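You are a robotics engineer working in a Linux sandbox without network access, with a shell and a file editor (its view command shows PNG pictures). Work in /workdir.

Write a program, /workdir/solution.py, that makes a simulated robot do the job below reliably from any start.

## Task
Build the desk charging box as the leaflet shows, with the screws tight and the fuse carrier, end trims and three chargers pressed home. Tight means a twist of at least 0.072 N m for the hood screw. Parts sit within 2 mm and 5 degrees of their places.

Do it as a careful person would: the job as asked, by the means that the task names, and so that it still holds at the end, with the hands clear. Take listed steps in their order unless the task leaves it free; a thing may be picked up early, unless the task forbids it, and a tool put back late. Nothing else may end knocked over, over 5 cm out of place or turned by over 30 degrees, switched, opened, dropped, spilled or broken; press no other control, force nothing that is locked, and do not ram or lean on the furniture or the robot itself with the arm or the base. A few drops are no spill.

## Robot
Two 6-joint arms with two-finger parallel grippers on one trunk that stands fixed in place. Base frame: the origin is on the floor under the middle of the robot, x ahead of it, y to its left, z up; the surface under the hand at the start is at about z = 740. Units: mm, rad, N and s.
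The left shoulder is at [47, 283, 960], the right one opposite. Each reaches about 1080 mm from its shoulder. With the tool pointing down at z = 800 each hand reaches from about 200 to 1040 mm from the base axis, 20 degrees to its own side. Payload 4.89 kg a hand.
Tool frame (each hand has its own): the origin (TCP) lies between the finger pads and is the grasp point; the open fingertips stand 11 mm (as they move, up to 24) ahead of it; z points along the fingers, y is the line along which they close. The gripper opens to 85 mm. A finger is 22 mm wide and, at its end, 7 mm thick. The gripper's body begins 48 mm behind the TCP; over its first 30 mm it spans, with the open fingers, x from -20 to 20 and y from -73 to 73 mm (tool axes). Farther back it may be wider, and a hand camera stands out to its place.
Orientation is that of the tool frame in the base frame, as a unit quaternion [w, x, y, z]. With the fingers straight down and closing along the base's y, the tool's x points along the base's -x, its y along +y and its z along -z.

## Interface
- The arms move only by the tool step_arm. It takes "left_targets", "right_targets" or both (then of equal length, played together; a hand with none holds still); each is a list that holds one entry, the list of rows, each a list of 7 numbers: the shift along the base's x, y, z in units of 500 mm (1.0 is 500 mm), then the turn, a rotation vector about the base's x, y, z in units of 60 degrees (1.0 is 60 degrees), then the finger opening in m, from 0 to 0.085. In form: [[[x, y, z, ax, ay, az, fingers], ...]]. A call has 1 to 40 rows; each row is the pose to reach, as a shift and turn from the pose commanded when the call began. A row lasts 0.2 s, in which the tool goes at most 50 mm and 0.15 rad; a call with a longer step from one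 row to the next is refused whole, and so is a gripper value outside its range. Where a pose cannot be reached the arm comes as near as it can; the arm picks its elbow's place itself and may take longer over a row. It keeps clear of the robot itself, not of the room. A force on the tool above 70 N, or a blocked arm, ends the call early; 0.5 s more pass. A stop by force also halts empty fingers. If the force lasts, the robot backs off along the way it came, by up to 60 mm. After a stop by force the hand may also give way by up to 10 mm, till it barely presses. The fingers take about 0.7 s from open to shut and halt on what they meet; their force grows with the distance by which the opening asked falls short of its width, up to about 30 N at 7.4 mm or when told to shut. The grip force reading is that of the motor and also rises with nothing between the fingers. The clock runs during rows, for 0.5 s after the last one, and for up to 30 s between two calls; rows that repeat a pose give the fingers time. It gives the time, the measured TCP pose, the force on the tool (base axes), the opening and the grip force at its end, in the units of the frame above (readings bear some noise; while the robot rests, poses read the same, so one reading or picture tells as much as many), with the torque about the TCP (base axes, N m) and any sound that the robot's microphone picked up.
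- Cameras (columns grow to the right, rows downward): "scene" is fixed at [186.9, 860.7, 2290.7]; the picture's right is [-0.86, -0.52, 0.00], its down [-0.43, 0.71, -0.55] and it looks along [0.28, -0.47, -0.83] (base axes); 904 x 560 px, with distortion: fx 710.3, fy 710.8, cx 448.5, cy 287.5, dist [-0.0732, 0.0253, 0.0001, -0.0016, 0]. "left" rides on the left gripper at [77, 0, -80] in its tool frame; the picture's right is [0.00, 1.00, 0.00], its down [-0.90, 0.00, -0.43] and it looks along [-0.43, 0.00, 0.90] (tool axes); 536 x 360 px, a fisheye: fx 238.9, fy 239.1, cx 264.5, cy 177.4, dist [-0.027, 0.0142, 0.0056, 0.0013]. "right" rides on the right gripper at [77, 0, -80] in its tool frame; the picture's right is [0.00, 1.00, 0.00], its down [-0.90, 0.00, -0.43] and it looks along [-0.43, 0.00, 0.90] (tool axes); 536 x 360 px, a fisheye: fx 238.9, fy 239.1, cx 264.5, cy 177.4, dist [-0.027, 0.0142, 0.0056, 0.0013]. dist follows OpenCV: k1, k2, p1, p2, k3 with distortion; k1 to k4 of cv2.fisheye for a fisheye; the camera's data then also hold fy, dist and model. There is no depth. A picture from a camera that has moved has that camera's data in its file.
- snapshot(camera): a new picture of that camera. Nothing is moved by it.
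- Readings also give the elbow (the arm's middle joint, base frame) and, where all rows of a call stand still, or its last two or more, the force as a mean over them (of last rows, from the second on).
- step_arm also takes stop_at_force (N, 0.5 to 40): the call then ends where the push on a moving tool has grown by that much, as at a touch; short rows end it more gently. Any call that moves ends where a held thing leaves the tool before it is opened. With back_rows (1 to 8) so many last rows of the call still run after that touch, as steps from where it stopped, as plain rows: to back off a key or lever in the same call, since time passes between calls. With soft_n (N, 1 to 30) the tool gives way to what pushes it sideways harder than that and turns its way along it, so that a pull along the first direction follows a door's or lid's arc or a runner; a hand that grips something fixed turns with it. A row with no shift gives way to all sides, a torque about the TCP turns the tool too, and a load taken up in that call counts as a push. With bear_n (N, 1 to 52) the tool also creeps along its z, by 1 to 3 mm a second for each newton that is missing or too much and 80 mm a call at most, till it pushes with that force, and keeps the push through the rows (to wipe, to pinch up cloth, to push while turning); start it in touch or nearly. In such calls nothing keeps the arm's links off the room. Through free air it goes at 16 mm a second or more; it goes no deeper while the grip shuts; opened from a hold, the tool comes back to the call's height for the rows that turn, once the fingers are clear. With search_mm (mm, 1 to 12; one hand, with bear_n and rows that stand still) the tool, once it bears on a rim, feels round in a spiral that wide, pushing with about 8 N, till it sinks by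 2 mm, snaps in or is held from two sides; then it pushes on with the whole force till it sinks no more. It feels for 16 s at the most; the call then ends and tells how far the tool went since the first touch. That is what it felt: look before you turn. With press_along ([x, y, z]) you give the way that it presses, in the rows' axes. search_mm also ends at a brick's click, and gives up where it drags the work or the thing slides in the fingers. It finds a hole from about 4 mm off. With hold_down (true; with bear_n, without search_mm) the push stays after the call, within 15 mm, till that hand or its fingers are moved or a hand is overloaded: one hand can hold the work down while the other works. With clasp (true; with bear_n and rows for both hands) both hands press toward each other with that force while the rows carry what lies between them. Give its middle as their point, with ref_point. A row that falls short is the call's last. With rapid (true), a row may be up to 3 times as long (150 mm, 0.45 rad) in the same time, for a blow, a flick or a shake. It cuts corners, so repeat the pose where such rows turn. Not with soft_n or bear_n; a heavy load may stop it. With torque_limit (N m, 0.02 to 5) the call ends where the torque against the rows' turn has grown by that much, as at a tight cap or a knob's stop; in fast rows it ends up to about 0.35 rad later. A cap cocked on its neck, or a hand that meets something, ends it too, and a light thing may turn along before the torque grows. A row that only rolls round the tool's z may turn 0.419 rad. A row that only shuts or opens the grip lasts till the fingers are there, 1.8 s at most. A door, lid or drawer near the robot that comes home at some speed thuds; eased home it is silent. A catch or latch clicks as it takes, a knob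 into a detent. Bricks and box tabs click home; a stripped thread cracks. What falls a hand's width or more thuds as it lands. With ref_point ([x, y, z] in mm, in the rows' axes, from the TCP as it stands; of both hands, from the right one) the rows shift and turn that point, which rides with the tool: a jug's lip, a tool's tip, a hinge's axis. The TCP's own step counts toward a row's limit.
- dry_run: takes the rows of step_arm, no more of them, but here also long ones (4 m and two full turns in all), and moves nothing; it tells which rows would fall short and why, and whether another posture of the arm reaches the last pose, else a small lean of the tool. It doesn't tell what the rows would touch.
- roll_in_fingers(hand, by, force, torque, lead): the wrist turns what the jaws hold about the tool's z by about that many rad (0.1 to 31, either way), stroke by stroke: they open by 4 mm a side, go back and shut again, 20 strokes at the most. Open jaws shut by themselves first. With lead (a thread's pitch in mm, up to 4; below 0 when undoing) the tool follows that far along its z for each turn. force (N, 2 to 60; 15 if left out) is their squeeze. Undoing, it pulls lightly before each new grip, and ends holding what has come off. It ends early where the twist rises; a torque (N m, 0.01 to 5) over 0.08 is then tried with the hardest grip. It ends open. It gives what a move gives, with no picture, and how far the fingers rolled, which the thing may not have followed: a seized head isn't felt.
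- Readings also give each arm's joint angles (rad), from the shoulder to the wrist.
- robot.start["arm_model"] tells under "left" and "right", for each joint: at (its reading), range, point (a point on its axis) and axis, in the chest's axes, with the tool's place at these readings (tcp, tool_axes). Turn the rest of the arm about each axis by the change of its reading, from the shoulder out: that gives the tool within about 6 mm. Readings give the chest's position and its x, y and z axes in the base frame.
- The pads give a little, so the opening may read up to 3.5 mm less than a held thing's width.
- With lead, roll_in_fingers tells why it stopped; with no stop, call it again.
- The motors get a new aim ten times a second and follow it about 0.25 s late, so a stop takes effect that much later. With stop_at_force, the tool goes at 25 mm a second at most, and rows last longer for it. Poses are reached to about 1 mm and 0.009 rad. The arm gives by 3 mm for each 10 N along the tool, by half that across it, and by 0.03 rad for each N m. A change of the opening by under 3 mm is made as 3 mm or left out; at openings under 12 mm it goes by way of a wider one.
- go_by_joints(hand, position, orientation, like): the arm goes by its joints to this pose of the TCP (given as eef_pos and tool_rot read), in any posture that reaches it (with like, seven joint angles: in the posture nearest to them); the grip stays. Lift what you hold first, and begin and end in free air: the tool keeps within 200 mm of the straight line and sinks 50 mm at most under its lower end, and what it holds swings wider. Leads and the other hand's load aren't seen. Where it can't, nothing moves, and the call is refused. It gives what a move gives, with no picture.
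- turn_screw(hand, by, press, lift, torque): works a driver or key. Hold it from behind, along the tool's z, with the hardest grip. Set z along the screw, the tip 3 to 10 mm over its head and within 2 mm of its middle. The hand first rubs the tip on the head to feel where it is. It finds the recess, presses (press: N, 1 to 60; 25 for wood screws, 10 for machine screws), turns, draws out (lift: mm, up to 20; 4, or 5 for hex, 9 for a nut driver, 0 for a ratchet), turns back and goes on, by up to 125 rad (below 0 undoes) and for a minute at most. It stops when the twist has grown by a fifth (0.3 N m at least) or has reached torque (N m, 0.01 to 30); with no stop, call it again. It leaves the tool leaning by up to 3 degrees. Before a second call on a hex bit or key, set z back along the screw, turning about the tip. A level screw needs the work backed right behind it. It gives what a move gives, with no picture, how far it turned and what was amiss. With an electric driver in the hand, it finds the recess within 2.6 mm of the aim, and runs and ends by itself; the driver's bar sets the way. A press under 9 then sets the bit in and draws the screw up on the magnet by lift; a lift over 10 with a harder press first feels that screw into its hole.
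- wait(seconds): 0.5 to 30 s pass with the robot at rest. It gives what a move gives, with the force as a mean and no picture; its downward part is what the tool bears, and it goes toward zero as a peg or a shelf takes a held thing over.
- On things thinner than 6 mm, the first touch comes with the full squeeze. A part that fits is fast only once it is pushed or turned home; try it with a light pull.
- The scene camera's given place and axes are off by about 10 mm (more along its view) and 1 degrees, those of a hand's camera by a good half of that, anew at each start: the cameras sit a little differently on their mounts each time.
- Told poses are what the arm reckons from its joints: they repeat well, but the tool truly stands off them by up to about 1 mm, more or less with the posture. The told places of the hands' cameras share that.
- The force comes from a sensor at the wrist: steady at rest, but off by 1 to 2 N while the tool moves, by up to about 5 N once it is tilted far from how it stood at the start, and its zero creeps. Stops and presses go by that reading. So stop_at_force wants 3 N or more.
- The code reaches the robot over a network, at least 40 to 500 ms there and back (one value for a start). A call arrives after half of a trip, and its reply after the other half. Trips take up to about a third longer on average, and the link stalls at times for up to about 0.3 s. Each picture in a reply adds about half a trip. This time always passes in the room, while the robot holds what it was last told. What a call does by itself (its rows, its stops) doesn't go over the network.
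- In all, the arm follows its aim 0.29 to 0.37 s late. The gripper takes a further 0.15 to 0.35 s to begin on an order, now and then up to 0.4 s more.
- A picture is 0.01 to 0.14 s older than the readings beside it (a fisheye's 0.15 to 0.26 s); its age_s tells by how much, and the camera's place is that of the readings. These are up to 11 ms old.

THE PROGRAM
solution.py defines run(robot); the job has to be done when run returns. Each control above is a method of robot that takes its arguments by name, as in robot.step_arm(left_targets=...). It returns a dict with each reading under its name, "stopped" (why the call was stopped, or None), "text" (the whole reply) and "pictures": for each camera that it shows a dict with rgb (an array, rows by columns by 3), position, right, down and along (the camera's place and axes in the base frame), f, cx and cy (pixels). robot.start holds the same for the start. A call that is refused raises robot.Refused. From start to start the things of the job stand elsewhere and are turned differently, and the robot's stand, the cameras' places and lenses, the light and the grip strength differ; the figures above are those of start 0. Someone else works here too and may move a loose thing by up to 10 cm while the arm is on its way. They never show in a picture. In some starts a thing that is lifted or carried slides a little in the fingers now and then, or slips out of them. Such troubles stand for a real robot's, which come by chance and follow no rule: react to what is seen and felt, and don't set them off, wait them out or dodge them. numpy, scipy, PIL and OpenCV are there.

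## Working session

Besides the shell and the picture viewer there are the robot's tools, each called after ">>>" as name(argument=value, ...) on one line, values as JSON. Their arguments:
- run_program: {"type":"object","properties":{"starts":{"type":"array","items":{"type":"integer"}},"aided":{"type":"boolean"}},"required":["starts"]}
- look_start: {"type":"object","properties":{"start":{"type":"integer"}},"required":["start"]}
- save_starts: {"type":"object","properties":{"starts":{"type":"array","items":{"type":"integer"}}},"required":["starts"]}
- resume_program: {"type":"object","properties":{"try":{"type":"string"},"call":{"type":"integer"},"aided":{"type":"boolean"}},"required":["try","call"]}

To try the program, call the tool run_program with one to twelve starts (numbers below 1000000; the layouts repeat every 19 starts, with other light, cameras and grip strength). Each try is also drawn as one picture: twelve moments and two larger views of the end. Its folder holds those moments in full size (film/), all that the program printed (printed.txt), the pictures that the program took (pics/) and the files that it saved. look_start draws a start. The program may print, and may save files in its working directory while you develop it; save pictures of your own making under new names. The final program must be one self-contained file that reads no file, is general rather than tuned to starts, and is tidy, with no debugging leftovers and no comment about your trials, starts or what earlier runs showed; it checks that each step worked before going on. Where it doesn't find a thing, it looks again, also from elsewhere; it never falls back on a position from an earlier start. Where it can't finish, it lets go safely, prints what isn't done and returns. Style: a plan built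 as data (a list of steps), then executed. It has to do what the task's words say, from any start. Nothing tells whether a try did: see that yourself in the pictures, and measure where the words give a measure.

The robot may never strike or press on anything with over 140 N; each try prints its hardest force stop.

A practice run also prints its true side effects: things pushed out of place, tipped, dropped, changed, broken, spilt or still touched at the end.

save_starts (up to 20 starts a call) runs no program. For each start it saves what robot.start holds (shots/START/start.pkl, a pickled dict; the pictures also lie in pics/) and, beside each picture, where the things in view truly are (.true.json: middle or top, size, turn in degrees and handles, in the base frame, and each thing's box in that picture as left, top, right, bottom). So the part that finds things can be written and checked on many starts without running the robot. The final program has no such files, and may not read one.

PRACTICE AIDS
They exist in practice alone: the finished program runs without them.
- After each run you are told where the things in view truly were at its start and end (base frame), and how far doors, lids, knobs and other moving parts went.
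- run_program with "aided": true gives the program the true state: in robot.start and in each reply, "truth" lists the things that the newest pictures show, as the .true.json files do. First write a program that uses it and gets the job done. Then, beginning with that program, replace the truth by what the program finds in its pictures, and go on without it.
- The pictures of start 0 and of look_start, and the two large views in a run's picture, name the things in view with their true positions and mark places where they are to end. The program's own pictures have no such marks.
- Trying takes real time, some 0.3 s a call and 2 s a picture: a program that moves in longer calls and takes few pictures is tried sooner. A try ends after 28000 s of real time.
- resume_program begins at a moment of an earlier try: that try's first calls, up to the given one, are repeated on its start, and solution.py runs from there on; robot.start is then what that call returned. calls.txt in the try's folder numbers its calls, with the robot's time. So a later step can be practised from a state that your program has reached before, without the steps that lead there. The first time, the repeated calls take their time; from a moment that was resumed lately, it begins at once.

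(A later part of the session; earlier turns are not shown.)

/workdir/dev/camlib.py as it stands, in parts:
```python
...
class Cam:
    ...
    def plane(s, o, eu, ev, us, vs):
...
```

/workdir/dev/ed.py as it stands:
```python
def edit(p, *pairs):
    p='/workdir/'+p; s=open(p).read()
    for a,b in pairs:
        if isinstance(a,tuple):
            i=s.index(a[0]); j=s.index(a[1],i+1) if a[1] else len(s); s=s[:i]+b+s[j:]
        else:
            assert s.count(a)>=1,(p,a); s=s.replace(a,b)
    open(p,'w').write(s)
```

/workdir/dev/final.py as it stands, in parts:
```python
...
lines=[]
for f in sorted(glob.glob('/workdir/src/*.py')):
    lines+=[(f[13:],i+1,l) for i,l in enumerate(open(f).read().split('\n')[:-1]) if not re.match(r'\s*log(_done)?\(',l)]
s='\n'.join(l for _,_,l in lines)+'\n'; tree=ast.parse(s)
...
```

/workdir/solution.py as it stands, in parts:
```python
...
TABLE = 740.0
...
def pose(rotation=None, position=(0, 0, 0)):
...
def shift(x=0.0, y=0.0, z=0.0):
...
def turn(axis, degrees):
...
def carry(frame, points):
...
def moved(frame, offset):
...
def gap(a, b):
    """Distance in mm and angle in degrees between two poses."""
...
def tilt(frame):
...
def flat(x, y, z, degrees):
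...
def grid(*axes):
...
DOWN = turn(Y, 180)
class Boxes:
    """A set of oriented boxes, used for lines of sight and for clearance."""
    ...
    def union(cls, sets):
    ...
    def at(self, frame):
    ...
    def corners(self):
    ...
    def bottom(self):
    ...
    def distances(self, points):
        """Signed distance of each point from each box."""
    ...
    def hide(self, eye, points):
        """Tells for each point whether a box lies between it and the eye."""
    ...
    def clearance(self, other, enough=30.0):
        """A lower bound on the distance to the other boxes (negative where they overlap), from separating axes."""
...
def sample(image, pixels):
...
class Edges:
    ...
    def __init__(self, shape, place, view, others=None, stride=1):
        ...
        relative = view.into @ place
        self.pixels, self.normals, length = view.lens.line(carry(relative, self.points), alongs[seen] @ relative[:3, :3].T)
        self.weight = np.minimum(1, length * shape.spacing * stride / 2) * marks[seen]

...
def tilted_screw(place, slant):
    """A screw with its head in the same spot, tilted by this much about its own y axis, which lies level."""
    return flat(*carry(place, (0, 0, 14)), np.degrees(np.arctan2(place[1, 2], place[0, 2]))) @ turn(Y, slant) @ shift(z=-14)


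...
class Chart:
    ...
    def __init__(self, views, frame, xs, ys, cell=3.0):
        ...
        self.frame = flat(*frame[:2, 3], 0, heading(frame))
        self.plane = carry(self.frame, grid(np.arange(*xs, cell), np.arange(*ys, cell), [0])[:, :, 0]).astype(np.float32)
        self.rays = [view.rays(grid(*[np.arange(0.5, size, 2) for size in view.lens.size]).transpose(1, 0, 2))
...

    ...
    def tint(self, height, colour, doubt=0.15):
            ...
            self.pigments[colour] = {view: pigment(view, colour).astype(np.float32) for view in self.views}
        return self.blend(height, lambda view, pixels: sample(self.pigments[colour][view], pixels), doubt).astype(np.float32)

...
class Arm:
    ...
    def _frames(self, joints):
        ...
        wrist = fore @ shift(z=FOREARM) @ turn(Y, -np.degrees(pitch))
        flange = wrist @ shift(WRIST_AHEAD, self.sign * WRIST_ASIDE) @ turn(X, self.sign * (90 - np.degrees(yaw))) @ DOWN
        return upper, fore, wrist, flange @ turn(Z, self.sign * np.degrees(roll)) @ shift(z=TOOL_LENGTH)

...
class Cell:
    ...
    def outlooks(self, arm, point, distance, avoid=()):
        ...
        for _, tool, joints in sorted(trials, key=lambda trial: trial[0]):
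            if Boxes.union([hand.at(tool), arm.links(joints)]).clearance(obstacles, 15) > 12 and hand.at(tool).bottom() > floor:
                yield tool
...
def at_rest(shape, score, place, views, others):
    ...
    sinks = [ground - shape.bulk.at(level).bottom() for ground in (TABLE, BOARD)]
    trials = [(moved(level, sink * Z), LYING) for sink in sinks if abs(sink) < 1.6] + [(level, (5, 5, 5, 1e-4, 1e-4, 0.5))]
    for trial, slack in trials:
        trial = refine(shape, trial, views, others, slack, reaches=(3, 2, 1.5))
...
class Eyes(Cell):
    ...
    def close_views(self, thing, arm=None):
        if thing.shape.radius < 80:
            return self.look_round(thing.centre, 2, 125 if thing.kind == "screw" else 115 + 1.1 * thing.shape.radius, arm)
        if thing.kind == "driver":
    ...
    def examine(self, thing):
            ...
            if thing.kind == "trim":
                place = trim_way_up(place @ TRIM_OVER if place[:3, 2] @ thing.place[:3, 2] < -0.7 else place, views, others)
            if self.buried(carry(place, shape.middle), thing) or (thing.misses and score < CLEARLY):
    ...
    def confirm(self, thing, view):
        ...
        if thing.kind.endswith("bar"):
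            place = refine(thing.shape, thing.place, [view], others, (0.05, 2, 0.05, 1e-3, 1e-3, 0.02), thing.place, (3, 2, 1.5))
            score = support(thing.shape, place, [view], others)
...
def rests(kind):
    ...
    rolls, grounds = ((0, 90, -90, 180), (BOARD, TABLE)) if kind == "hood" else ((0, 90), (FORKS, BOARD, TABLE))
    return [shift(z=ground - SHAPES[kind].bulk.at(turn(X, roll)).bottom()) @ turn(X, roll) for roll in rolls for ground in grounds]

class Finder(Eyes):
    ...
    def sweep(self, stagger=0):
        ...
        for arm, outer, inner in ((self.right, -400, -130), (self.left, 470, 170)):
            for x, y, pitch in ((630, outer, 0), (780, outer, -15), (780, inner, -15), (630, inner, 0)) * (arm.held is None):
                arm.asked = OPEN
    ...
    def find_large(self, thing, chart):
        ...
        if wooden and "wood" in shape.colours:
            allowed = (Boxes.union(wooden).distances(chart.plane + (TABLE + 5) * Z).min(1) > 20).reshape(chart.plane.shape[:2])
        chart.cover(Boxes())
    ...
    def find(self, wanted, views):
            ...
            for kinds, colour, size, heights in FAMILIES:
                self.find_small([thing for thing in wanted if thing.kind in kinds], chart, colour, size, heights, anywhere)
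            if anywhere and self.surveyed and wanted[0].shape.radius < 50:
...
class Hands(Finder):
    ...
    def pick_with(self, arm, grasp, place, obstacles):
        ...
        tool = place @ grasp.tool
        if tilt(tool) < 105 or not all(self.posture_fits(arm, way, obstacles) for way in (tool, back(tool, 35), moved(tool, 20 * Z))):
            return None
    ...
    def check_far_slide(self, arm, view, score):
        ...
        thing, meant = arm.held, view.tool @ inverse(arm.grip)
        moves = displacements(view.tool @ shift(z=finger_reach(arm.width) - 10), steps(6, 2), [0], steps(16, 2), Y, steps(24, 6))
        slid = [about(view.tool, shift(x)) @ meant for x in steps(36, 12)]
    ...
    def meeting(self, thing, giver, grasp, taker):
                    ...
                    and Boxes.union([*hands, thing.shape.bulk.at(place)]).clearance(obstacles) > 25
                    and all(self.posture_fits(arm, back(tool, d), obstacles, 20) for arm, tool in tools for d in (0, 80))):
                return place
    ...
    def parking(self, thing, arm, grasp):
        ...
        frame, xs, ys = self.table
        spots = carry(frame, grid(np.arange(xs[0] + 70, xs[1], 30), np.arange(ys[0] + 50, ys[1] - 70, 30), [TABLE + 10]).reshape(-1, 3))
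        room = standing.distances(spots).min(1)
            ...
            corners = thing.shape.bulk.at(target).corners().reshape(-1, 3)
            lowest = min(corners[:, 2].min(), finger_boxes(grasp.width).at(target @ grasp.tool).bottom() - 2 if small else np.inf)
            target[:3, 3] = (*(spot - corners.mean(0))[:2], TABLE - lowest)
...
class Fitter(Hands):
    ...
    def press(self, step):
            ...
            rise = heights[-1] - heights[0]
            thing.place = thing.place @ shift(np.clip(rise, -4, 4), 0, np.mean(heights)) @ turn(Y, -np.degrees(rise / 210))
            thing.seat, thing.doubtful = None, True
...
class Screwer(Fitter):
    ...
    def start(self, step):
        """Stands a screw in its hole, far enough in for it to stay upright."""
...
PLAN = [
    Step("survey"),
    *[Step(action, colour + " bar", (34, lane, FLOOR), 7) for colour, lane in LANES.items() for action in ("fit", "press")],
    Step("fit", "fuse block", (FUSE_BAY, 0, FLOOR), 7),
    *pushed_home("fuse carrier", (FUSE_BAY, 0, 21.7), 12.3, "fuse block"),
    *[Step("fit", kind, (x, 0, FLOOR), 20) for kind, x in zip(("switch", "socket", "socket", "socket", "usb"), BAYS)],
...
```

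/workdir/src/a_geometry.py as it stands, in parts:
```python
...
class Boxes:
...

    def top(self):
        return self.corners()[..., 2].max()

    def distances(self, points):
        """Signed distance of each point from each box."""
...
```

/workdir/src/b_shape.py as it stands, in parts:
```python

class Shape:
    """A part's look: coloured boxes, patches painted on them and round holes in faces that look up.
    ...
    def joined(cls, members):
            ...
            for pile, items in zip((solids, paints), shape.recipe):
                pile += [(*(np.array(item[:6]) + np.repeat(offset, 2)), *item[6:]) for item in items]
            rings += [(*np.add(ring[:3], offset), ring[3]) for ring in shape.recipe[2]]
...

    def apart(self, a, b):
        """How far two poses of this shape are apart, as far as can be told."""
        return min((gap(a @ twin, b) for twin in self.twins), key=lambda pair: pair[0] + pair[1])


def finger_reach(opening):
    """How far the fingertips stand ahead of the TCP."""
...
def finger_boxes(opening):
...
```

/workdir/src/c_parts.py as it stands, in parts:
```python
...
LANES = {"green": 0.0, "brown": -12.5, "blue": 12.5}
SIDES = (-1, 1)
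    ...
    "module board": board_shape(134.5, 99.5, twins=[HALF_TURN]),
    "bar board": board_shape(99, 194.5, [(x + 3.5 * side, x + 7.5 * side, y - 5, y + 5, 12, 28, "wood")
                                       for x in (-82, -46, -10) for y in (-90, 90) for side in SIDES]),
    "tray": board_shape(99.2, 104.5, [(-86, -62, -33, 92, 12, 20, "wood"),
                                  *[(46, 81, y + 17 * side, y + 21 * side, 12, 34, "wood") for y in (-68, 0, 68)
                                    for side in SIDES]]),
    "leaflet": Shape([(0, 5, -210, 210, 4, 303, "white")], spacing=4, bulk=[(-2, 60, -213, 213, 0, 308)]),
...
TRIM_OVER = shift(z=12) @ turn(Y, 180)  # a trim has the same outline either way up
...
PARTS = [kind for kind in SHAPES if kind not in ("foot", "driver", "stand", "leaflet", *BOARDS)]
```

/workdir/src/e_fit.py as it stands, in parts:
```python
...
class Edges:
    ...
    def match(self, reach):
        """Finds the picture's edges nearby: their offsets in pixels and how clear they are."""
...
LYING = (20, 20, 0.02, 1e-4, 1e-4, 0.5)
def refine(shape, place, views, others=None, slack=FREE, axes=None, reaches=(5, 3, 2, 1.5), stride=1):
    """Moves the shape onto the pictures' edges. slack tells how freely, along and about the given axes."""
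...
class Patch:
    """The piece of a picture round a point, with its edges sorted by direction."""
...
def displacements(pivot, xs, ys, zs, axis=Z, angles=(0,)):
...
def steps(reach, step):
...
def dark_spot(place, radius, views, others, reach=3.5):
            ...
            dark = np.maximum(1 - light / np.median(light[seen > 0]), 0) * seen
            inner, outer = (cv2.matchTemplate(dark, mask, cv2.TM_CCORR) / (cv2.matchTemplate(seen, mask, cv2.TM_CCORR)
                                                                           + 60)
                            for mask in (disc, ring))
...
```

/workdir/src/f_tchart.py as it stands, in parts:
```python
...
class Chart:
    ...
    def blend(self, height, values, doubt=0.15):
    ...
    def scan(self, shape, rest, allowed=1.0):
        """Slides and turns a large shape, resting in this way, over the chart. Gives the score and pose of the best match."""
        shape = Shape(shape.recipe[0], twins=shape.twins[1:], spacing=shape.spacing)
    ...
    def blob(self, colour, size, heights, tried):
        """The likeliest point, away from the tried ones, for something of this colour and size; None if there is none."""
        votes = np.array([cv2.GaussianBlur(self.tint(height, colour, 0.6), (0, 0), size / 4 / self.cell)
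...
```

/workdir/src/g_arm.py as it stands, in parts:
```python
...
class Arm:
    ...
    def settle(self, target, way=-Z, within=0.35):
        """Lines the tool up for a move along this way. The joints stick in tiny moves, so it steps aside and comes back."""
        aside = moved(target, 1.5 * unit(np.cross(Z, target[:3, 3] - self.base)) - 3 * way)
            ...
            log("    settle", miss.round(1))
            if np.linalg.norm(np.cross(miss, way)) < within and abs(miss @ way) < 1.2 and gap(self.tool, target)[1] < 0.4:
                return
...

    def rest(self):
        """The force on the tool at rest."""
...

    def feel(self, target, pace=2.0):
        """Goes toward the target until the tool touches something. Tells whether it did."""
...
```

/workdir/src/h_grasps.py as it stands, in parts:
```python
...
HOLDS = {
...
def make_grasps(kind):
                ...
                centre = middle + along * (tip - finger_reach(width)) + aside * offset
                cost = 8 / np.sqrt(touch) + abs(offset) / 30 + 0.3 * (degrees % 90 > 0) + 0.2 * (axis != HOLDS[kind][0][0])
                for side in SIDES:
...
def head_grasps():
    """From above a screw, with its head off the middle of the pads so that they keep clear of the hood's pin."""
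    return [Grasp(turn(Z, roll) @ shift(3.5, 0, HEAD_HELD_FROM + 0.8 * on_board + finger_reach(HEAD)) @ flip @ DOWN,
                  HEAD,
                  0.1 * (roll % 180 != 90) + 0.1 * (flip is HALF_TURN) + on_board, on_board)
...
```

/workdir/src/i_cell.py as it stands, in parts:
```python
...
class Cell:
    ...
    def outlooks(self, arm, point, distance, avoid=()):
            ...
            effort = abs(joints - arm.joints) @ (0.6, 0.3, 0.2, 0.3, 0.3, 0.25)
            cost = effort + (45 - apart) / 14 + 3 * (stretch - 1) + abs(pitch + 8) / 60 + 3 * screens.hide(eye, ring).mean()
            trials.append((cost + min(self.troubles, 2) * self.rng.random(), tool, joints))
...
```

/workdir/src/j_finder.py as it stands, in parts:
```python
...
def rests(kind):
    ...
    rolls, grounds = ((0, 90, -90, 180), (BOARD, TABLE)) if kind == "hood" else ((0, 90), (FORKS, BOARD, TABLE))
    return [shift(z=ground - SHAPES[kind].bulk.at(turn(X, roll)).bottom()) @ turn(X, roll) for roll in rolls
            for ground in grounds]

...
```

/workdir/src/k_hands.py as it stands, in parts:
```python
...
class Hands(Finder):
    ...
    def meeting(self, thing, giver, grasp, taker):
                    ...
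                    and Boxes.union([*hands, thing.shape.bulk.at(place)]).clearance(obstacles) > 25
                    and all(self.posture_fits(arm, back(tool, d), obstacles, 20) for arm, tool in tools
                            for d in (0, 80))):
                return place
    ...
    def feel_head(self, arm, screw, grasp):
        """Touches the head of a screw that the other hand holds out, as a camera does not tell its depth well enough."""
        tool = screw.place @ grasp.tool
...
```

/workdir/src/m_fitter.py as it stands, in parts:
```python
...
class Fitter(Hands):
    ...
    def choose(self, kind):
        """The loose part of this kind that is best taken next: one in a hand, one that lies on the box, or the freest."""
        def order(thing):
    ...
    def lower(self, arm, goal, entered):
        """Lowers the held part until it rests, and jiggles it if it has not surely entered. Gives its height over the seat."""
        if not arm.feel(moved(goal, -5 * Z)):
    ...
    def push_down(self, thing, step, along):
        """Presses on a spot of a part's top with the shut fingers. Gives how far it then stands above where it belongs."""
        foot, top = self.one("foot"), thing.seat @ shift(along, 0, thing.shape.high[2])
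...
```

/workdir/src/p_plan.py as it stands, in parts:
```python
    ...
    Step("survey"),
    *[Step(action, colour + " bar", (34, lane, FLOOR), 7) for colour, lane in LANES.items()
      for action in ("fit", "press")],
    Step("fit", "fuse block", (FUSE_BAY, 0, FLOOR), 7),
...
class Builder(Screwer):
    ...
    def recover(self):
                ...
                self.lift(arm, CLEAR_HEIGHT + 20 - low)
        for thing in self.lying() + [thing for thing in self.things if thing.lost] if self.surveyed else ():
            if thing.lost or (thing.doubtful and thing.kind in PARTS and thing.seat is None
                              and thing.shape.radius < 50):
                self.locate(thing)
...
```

```bash
cd /workdir; cat > /tmp/fix.py <<'E'
import re
def sub(f, old, new):
    p='/workdir/src/'+f; s=open(p).read()
    pat=r'\s+'.join(map(re.escape, old.split())); m=list(re.finditer(pat,s)); assert len(m)==1,(f,old,len(m))
    open(p,'w').write(s[:m[0].start()]+new.lstrip(' ')+s[m[0].end():])
sub('c_parts.py','''(-86, -62, -33, 92, 12, 20, "wood"), *[(46, 81, y + 17 * side, y + 21 * side, 12, 34, "wood") for y in (-68, 0, 68) for side in SIDES]]),''',
'''(-86, -62, -33, 92, 12, 20, "wood"),
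                                      *[(46, 81, y + 17 * side, y + 21 * side, 12, 34, "wood")
                                        for y in (-68, 0, 68) for side in SIDES]]),''')
sub('c_parts.py','''12, 28, "wood") for x in (-82,''','''12, 28, "wood")
                                         for x in (-82,''')
sub('e_fit.py','''self.pixels, self.normals, length = view.lens.line(carry(relative, self.points), alongs[seen] @ relative[:3, :3].T)''',
'''        alongs = alongs[seen] @ relative[:3, :3].T
        self.pixels, self.normals, length = view.lens.line(carry(relative, self.points), alongs)''')
sub('e_fit.py','''size = 2 * int(self.blur / 1.5) + 1 return np.stack([cv2.GaussianBlur(cv2.dilate(m.astype(np.float32), np.ones((size, size))), (0, 0), self.blur / 1.5) for m in maps])''',
'''        square = np.ones((2 * int(self.blur / 1.5) + 1,) * 2)
        return np.stack([cv2.GaussianBlur(cv2.dilate(m.astype(np.float32), square), (0, 0), self.blur / 1.5)
                         for m in maps])''')
sub('e_fit.py','''piece = Patch(view, nearest, 2 * shape.radius + np.ptp(moves[:, :3, :3] @ nearest + moves[:, :3, 3], axis=0).max(), shape.colours)''',
'''        travel = np.ptp(moves[:, :3, :3] @ nearest + moves[:, :3, 3], axis=0).max()
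        piece = Patch(view, nearest, 2 * shape.radius + travel, shape.colours)''')
sub('e_fit.py','''inner, outer = (cv2.matchTemplate(dark, mask, cv2.TM_CCORR) / (cv2.matchTemplate(seen, mask, cv2.TM_CCORR) + 60) for mask in (disc, ring))''',
'''            inner, outer = (cv2.matchTemplate(dark, mask, cv2.TM_CCORR)
                            / (cv2.matchTemplate(seen, mask, cv2.TM_CCORR) + 60) for mask in (disc, ring))''')
sub('f_screws.py','''return flat(*carry(place, (0, 0, 14)), np.degrees(np.arctan2(place[1, 2], place[0, 2]))) @ turn(Y, slant) @ shift(z=-14)''',
'''    yaw = np.degrees(np.arctan2(place[1, 2], place[0, 2]))
    return flat(*carry(place, (0, 0, 14)), yaw) @ turn(Y, slant) @ shift(z=-14)''')
sub('f_tchart.py','''self.plane = carry(self.frame, grid(np.arange(*xs, cell), np.arange(*ys, cell), [0])[:, :, 0]).astype(np.float32)''',
'''        cells = grid(np.arange(*xs, cell), np.arange(*ys, cell), [0])[:, :, 0]
        self.plane = carry(self.frame, cells).astype(np.float32)''')
sub('f_tchart.py','''return self.blend(height, lambda view, pixels: sample(self.pigments[colour][view], pixels), doubt).astype(np.float32)''',
'''        pigments = self.pigments[colour]
        return self.blend(height, lambda view, pixels: sample(pigments[view], pixels), doubt).astype(np.float32)''')
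sub('f_tchart.py','Slides and turns a large shape, resting in this way, over the chart. Gives the score and pose of the best match.','Slides and turns a large shape, resting in this way, over the chart. Gives the best score and its pose.')
sub('f_tchart.py','The likeliest point, away from the tried ones, for something of this colour and size; None if there is none.','The likeliest point, away from the tried ones, for something of this colour and size, or None.')
sub('g_arm.py','''flange = wrist @ shift(WRIST_AHEAD, self.sign * WRIST_ASIDE) @ turn(X, self.sign * (90 - np.degrees(yaw))) @ DOWN''',
'''        lean = turn(X, self.sign * (90 - np.degrees(yaw)))
        flange = wrist @ shift(WRIST_AHEAD, self.sign * WRIST_ASIDE) @ lean @ DOWN''')
sub('g_arm.py','Lines the tool up for a move along this way. The joints stick in tiny moves, so it steps aside and comes back.','Lines the tool up for a move along this way. Joints stick in tiny moves, so it steps aside and back.')
sub('g_arm.py','''if np.linalg.norm(np.cross(miss, way)) < within and abs(miss @ way) < 1.2 and gap(self.tool, target)[1] < 0.4:''',
'''            lined_up = np.linalg.norm(np.cross(miss, way)) < within and gap(self.tool, target)[1] < 0.4
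            if lined_up and abs(miss @ way) < 1.2:''')
sub('h_grasps.py','''cost = 8 / np.sqrt(touch) + abs(offset) / 30 + 0.3 * (degrees % 90 > 0) + 0.2 * (axis != HOLDS[kind][0][0])''',
'''                cost = (8 / np.sqrt(touch) + abs(offset) / 30 + 0.3 * (degrees % 90 > 0)
                        + 0.2 * (axis != HOLDS[kind][0][0]))''')
sub('h_grasps.py','''return [Grasp(shift(-1, 0, 37.5) @ turn(X, lean) @ shift(z=finger_reach(10) - 13) @ turn(Z, yaw) @ DOWN, 10.0, 3 + abs(lean) / 30) for lean''',
'''    rib, pads = shift(-1, 0, 37.5), shift(z=finger_reach(10) - 13)
    return [Grasp(rib @ turn(X, lean) @ pads @ turn(Z, yaw) @ DOWN, 10.0, 3 + abs(lean) / 30)
            for lean''')
sub('h_grasps.py','''return [Grasp(turn(Z, roll) @ shift(3.5, 0, HEAD_HELD_FROM + 0.8 * on_board + finger_reach(HEAD)) @ flip @ DOWN, HEAD, 0.1 *''',
'''    return [Grasp(turn(Z, roll) @ shift(3.5, 0, HEAD_HELD_FROM + 0.8 * on_board + finger_reach(HEAD)) @ flip @ DOWN,
                  HEAD, 0.1 *''')
sub('h_grasps.py','''return [Grasp(shift(z=200.7) @ turn(Z, yaw) @ turn(Y, -slant) @ shift(z=finger_reach(42) - 18.75 + slant / 5) @ DOWN, 42.0,''',
'''    handle, pads = shift(z=200.7), finger_reach(42) - 18.75
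    return [Grasp(handle @ turn(Z, yaw) @ turn(Y, -slant) @ shift(z=pads + slant / 5) @ DOWN,
                  42.0,''')
sub('i_cell.py','''cost = effort + (45 - apart) / 14 + 3 * (stretch - 1) + abs(pitch + 8) / 60 + 3 * screens.hide(eye, ring).mean()''',
'''            hidden = screens.hide(eye, ring).mean()
            cost = effort + (45 - apart) / 14 + 3 * (stretch - 1) + abs(pitch + 8) / 60 + 3 * hidden''')
sub('i_cell.py','''if Boxes.union([hand.at(tool), arm.links(joints)]).clearance(obstacles, 15) > 12 and hand.at(tool).bottom() > floor:''',
'''            body = Boxes.union([hand.at(tool), arm.links(joints)])
            if body.clearance(obstacles, 15) > 12 and hand.at(tool).bottom() > floor:''')
sub('j_eyes.py','''trials = [(moved(level, sink * Z), LYING) for sink in sinks if abs(sink) < 1.6] + [(level, (5, 5, 5, 1e-4, 1e-4, 0.5))] for trial, slack in trials:''',
'''    trials = [(moved(level, sink * Z), LYING) for sink in sinks if abs(sink) < 1.6]
    for trial, slack in [*trials, (level, (5, 5, 5, 1e-4, 1e-4, 0.5))]:''')
sub('j_eyes.py','''return self.look_round(thing.centre, 2, 125 if thing.kind == "screw" else 115 + 1.1 * thing.shape.radius, arm)''',
'''            distance = 125 if thing.kind == "screw" else 115 + 1.1 * thing.shape.radius
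            return self.look_round(thing.centre, 2, distance, arm)''')
sub('j_eyes.py','''score, place = max(self.recognise(thing.kind, thing.centre, views, others), at_rest(shape, *kept, views, others), key=lambda pair: pair[0])''',
'''            fresh = self.recognise(thing.kind, thing.centre, views, others)
            score, place = max(fresh, at_rest(shape, *kept, views, others), key=lambda pair: pair[0])''')
sub('j_eyes.py','''place = trim_way_up(place @ TRIM_OVER if place[:3, 2] @ thing.place[:3, 2] < -0.7 else place, views, others)''',
'''                turned_over = place[:3, 2] @ thing.place[:3, 2] < -0.7
                place = trim_way_up(place @ TRIM_OVER if turned_over else place, views, others)''')
sub('j_eyes.py','''place = refine(thing.shape, thing.place, [view], others, (0.05, 2, 0.05, 1e-3, 1e-3, 0.02), thing.place, (3, 2, 1.5))''',
'''            sideways = 0.05, 2, 0.05, 1e-3, 1e-3, 0.02
            place = refine(thing.shape, thing.place, [view], others, sideways, thing.place, (3, 2, 1.5))''')
sub('j_finder.py','''@ turn(X, roll) for roll in rolls for ground in grounds]''','''@ turn(X, roll)
            for roll in rolls for ground in grounds]''')
sub('j_finder.py','''for x, y, pitch in ((630, outer, 0), (780, outer, -15), (780, inner, -15), (630, inner, 0)) * (arm.held is None):''',
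'''            stations = (630, outer, 0), (780, outer, -15), (780, inner, -15), (630, inner, 0)
            for x, y, pitch in stations if arm.held is None else ():''')
sub('j_finder.py','''allowed = (Boxes.union(wooden).distances(chart.plane + (TABLE + 5) * Z).min(1) > 20).reshape(chart.plane.shape[:2])''',
'''            distances = Boxes.union(wooden).distances(chart.plane + (TABLE + 5) * Z).min(1)
            allowed = (distances > 20).reshape(chart.plane.shape[:2])''')
sub('j_finder.py','''self.find_small([thing for thing in wanted if thing.kind in kinds], chart, colour, size, heights, anywhere)''',
'''                family = [thing for thing in wanted if thing.kind in kinds]
                self.find_small(family, chart, colour, size, heights, anywhere)''')
sub('k_hands.py','''if tilt(tool) < 105 or not all(self.posture_fits(arm, way, obstacles) for way in (tool, back(tool, 35), moved(tool, 20 * Z))):''',
'''        ways = tool, back(tool, 35), moved(tool, 20 * Z)
        if tilt(tool) < 105 or not all(self.posture_fits(arm, way, obstacles) for way in ways):''')
sub('k_hands.py','''moves = displacements(view.tool @ shift(z=finger_reach(arm.width) - 10), steps(6, 2), [0], steps(16, 2), Y, steps(24, 6))''',
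'''        pads = view.tool @ shift(z=finger_reach(arm.width) - 10)
        moves = displacements(pads, steps(6, 2), [0], steps(16, 2), Y, steps(24, 6))''')
sub('k_hands.py','''obstacles, 20) for arm, tool in tools for d in (0, 80))):''','''obstacles, 20)
                            for arm, tool in tools for d in (0, 80))):''')
sub('k_hands.py','''spots = carry(frame, grid(np.arange(xs[0] + 70, xs[1], 30), np.arange(ys[0] + 50, ys[1] - 70, 30), [TABLE + 10]).reshape(-1, 3))''',
'''        spots = grid(np.arange(xs[0] + 70, xs[1], 30), np.arange(ys[0] + 50, ys[1] - 70, 30), [TABLE + 10])
        spots = carry(frame, spots.reshape(-1, 3))''')
sub('k_hands.py','''lowest = min(corners[:, 2].min(), finger_boxes(grasp.width).at(target @ grasp.tool).bottom() - 2 if small else np.inf)''',
'''            fingertips = finger_boxes(grasp.width).at(target @ grasp.tool).bottom() - 2
            lowest = min(corners[:, 2].min(), fingertips if small else np.inf)''')
sub('k_hands.py','Touches the head of a screw that the other hand holds out, as a camera does not tell its depth well enough.','Touches the head of a screw that the other hand holds out, as a camera tells its depth too roughly.')
sub('m_fitter.py','The loose part of this kind that is best taken next: one in a hand, one that lies on the box, or the freest.','The loose part of this kind to take next: one in a hand, one that lies on the box, or the freest.')
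sub('m_fitter.py','''askew = min(tilt(thing.place), 20) return askew + min([pick.cost for pick in self.picks(thing)], default=100) + 30 * self.troubles * self.rng.random()''',
'''            askew, effort = min(tilt(thing.place), 20), min([pick.cost for pick in self.picks(thing)], default=100)
            return askew + effort + 30 * self.troubles * self.rng.random()''')
sub('m_fitter.py','Lowers the held part until it rests, and jiggles it if it has not surely entered. Gives its height over the seat.','Lowers the held part until it rests; jiggles it unless it has entered. Gives its height over the seat.')
sub('m_fitter.py',"Presses on a spot of a part's top with the shut fingers. Gives how far it then stands above where it belongs.","Presses on a spot of a part's top with the shut fingers. Gives how much too high it then stands.")
sub('m_fitter.py','''thing.place = thing.place @ shift(np.clip(rise, -4, 4), 0, np.mean(heights)) @ turn(Y, -np.degrees(rise / 210))''',
'''            slope = turn(Y, -np.degrees(rise / 210))
            thing.place = thing.place @ shift(np.clip(rise, -4, 4), 0, np.mean(heights)) @ slope''')
sub('p_plan.py','''FLOOR), 7) for colour, lane in LANES.items() for action''','''FLOOR), 7)
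      for colour, lane in LANES.items() for action''')
sub('p_plan.py','''for thing in self.lying() + [thing for thing in self.things if thing.lost] if self.surveyed else (): if thing.lost or (thing.doubtful and thing.kind in PARTS and thing.seat is None and thing.shape.radius < 50):''',
'''        for thing in self.lying() + [thing for thing in self.things if thing.lost] if self.surveyed else ():
            small_and_loose = thing.kind in PARTS and thing.seat is None and thing.shape.radius < 50
            if thing.lost or (thing.doubtful and small_and_loose):''')
sub('b_shape.py','pile += [(*(np.array(item[:6]) + np.repeat(offset, 2)), *item[6:]) for item in items]','pile.extend((*(np.array(item[:6]) + np.repeat(offset, 2)), *item[6:]) for item in items)')
sub('b_shape.py','class Shape:','''# ---------------------------------------------------------------- shapes

class Shape:''')
E
python3 /tmp/fix.py && python3 dev/final.py && grep -n "#" solution.py | grep -v "# ------" | cut -c1-170; grep -n "open(\|print(\|import \|truth\|pickle" solution.py; python3 dev/t9.py 034_start58 | tail -3
```

```text
2864 lines
411:TRIM_OVER = shift(z=12) @ turn(Y, 180)  # a trim has the same outline either way up
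422:# Straight pieces of one open finger's outline in the tool frame; the other finger mirrors them.
539:# Ranges of log(red / green), log(green / blue) and brightness, with the table's grey as the unit.
916:# A screw's outline as a cluster of balls: x, y, z and radius.
1300:# For each kind: the axis along which the fingers close, and the piece of the part that they may take.
1318:    tool: np.ndarray    # the tool's pose in the part's frame
1321:    grounded: bool = False  # the fingertips go down until they rest on something
1322:    rough: bool = False     # the thing may turn as the fingers close
1436:CLEAR_HEIGHT = TABLE + 72   # above any loose part
1444:    seat: np.ndarray = None     # its pose on the foot, once it is fitted
1446:    doubtful: bool = True       # it wants a close look before it is taken
1447:    fast: bool = False          # it is pressed home, or screwed tight
1448:    misses: int = 0             # how often it was not where it seemed to be
1471:        self.table = None           # a frame, and the ranges of x and y that the table's top covers in it
1472:        self.troubles = 0           # how often the present step has failed
1503:    # ---- moving
1582:    # ---- looking
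1653:CLEARLY = 0.55  # the support that is asked where a mistake is likely
1829:# The small parts in the order of the search: their colour, their size, and the heights of their tops.
1837:# Where furniture and tall things may stand as long as the table has not been seen.
2051:    play: float                 # how far each finger stands off while the hand is open
2053:    target: np.ndarray = None   # where the thing is to be set down
2199:    # ---- from hand to hand
2271:    # ---- getting a thing into the right hold
2379:SEATED = 1.3    # a part whose top is felt less than this above where it belongs is home
2573:SCREW_STARTED, SCREW_HOME = 6.0, 12.0   # depths of a screw's tip under the hood's top
2581:    driver_home = None  # the driver's pose in its stand
2653:    # ---- the driver
2777:    seat: tuple = None      # the part's place in the foot's frame
2778:    depth: float = 0.0      # how far the part goes in on its way to the seat
2779:    mate: str = ""          # the part that takes it, if that is not the foot
5:import collections
6:import contextlib
7:import functools
8:import itertools
9:from dataclasses import dataclass, field
11:import cv2
12:import numpy as np
13:from scipy import ndimage
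14:from scipy.spatial.transform import Rotation
2848:                print(f"{step}: {trouble}")
2864:    print("Not done: " + ", ".join(map(str, left)) if left else "The charging box is built.")
large module board 0.50 p [692.5 327.  740. ] yaw 1.0 tilt 0.0
large tray 0.40 p [ 663.4 -359.9  740. ] yaw 0.1 tilt 0.0
large stand 0.71 p [ 848.2 -362.8  740. ] yaw 175.4 tilt 0.0
```

```bash
cd /workdir; python3 - <<'E'
import ast
t=ast.parse(open('solution.py').read()); A={n.attr for n in ast.walk(t) if isinstance(n,ast.Attribute)}; S={n.value for n in ast.walk(t) if isinstance(n,ast.Constant) and isinstance(n.value,str)}
print([f.name for c in t.body if isinstance(c,ast.ClassDef) for f in c.body if isinstance(f,ast.FunctionDef) and f.name not in A|S and not f.name.startswith('__')])
E
python3 - <<'E'
exec(open('/workdir/dev/ed.py').read())
edit('src/g_arm.py',(("    def rest(self):","    def feel(self"),""))
E
python3 dev/final.py; cp solution.py dev/final_v1.py
```

```text
['top', 'apart', 'rest']
2859 lines
```

```bash
cd /workdir; python3 - <<'E'
exec(open('/workdir/dev/ed.py').read())
edit('src/a_geometry.py',("""    def top(self):
        return self.corners()[..., 2].max()

""",""))
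edit('src/b_shape.py',('''
    def apart(self, a, b):
        """How far two poses of this shape are apart, as far as can be told."""
        return min((gap(a @ twin, b) for twin in self.twins), key=lambda pair: pair[0] + pair[1])
''',""))
E
python3 dev/final.py; cp solution.py dev/final_v1.py; python3 -c "exec(open('solution.py').read()); print(len(PLAN))"
```

```text
2852 lines
35
```

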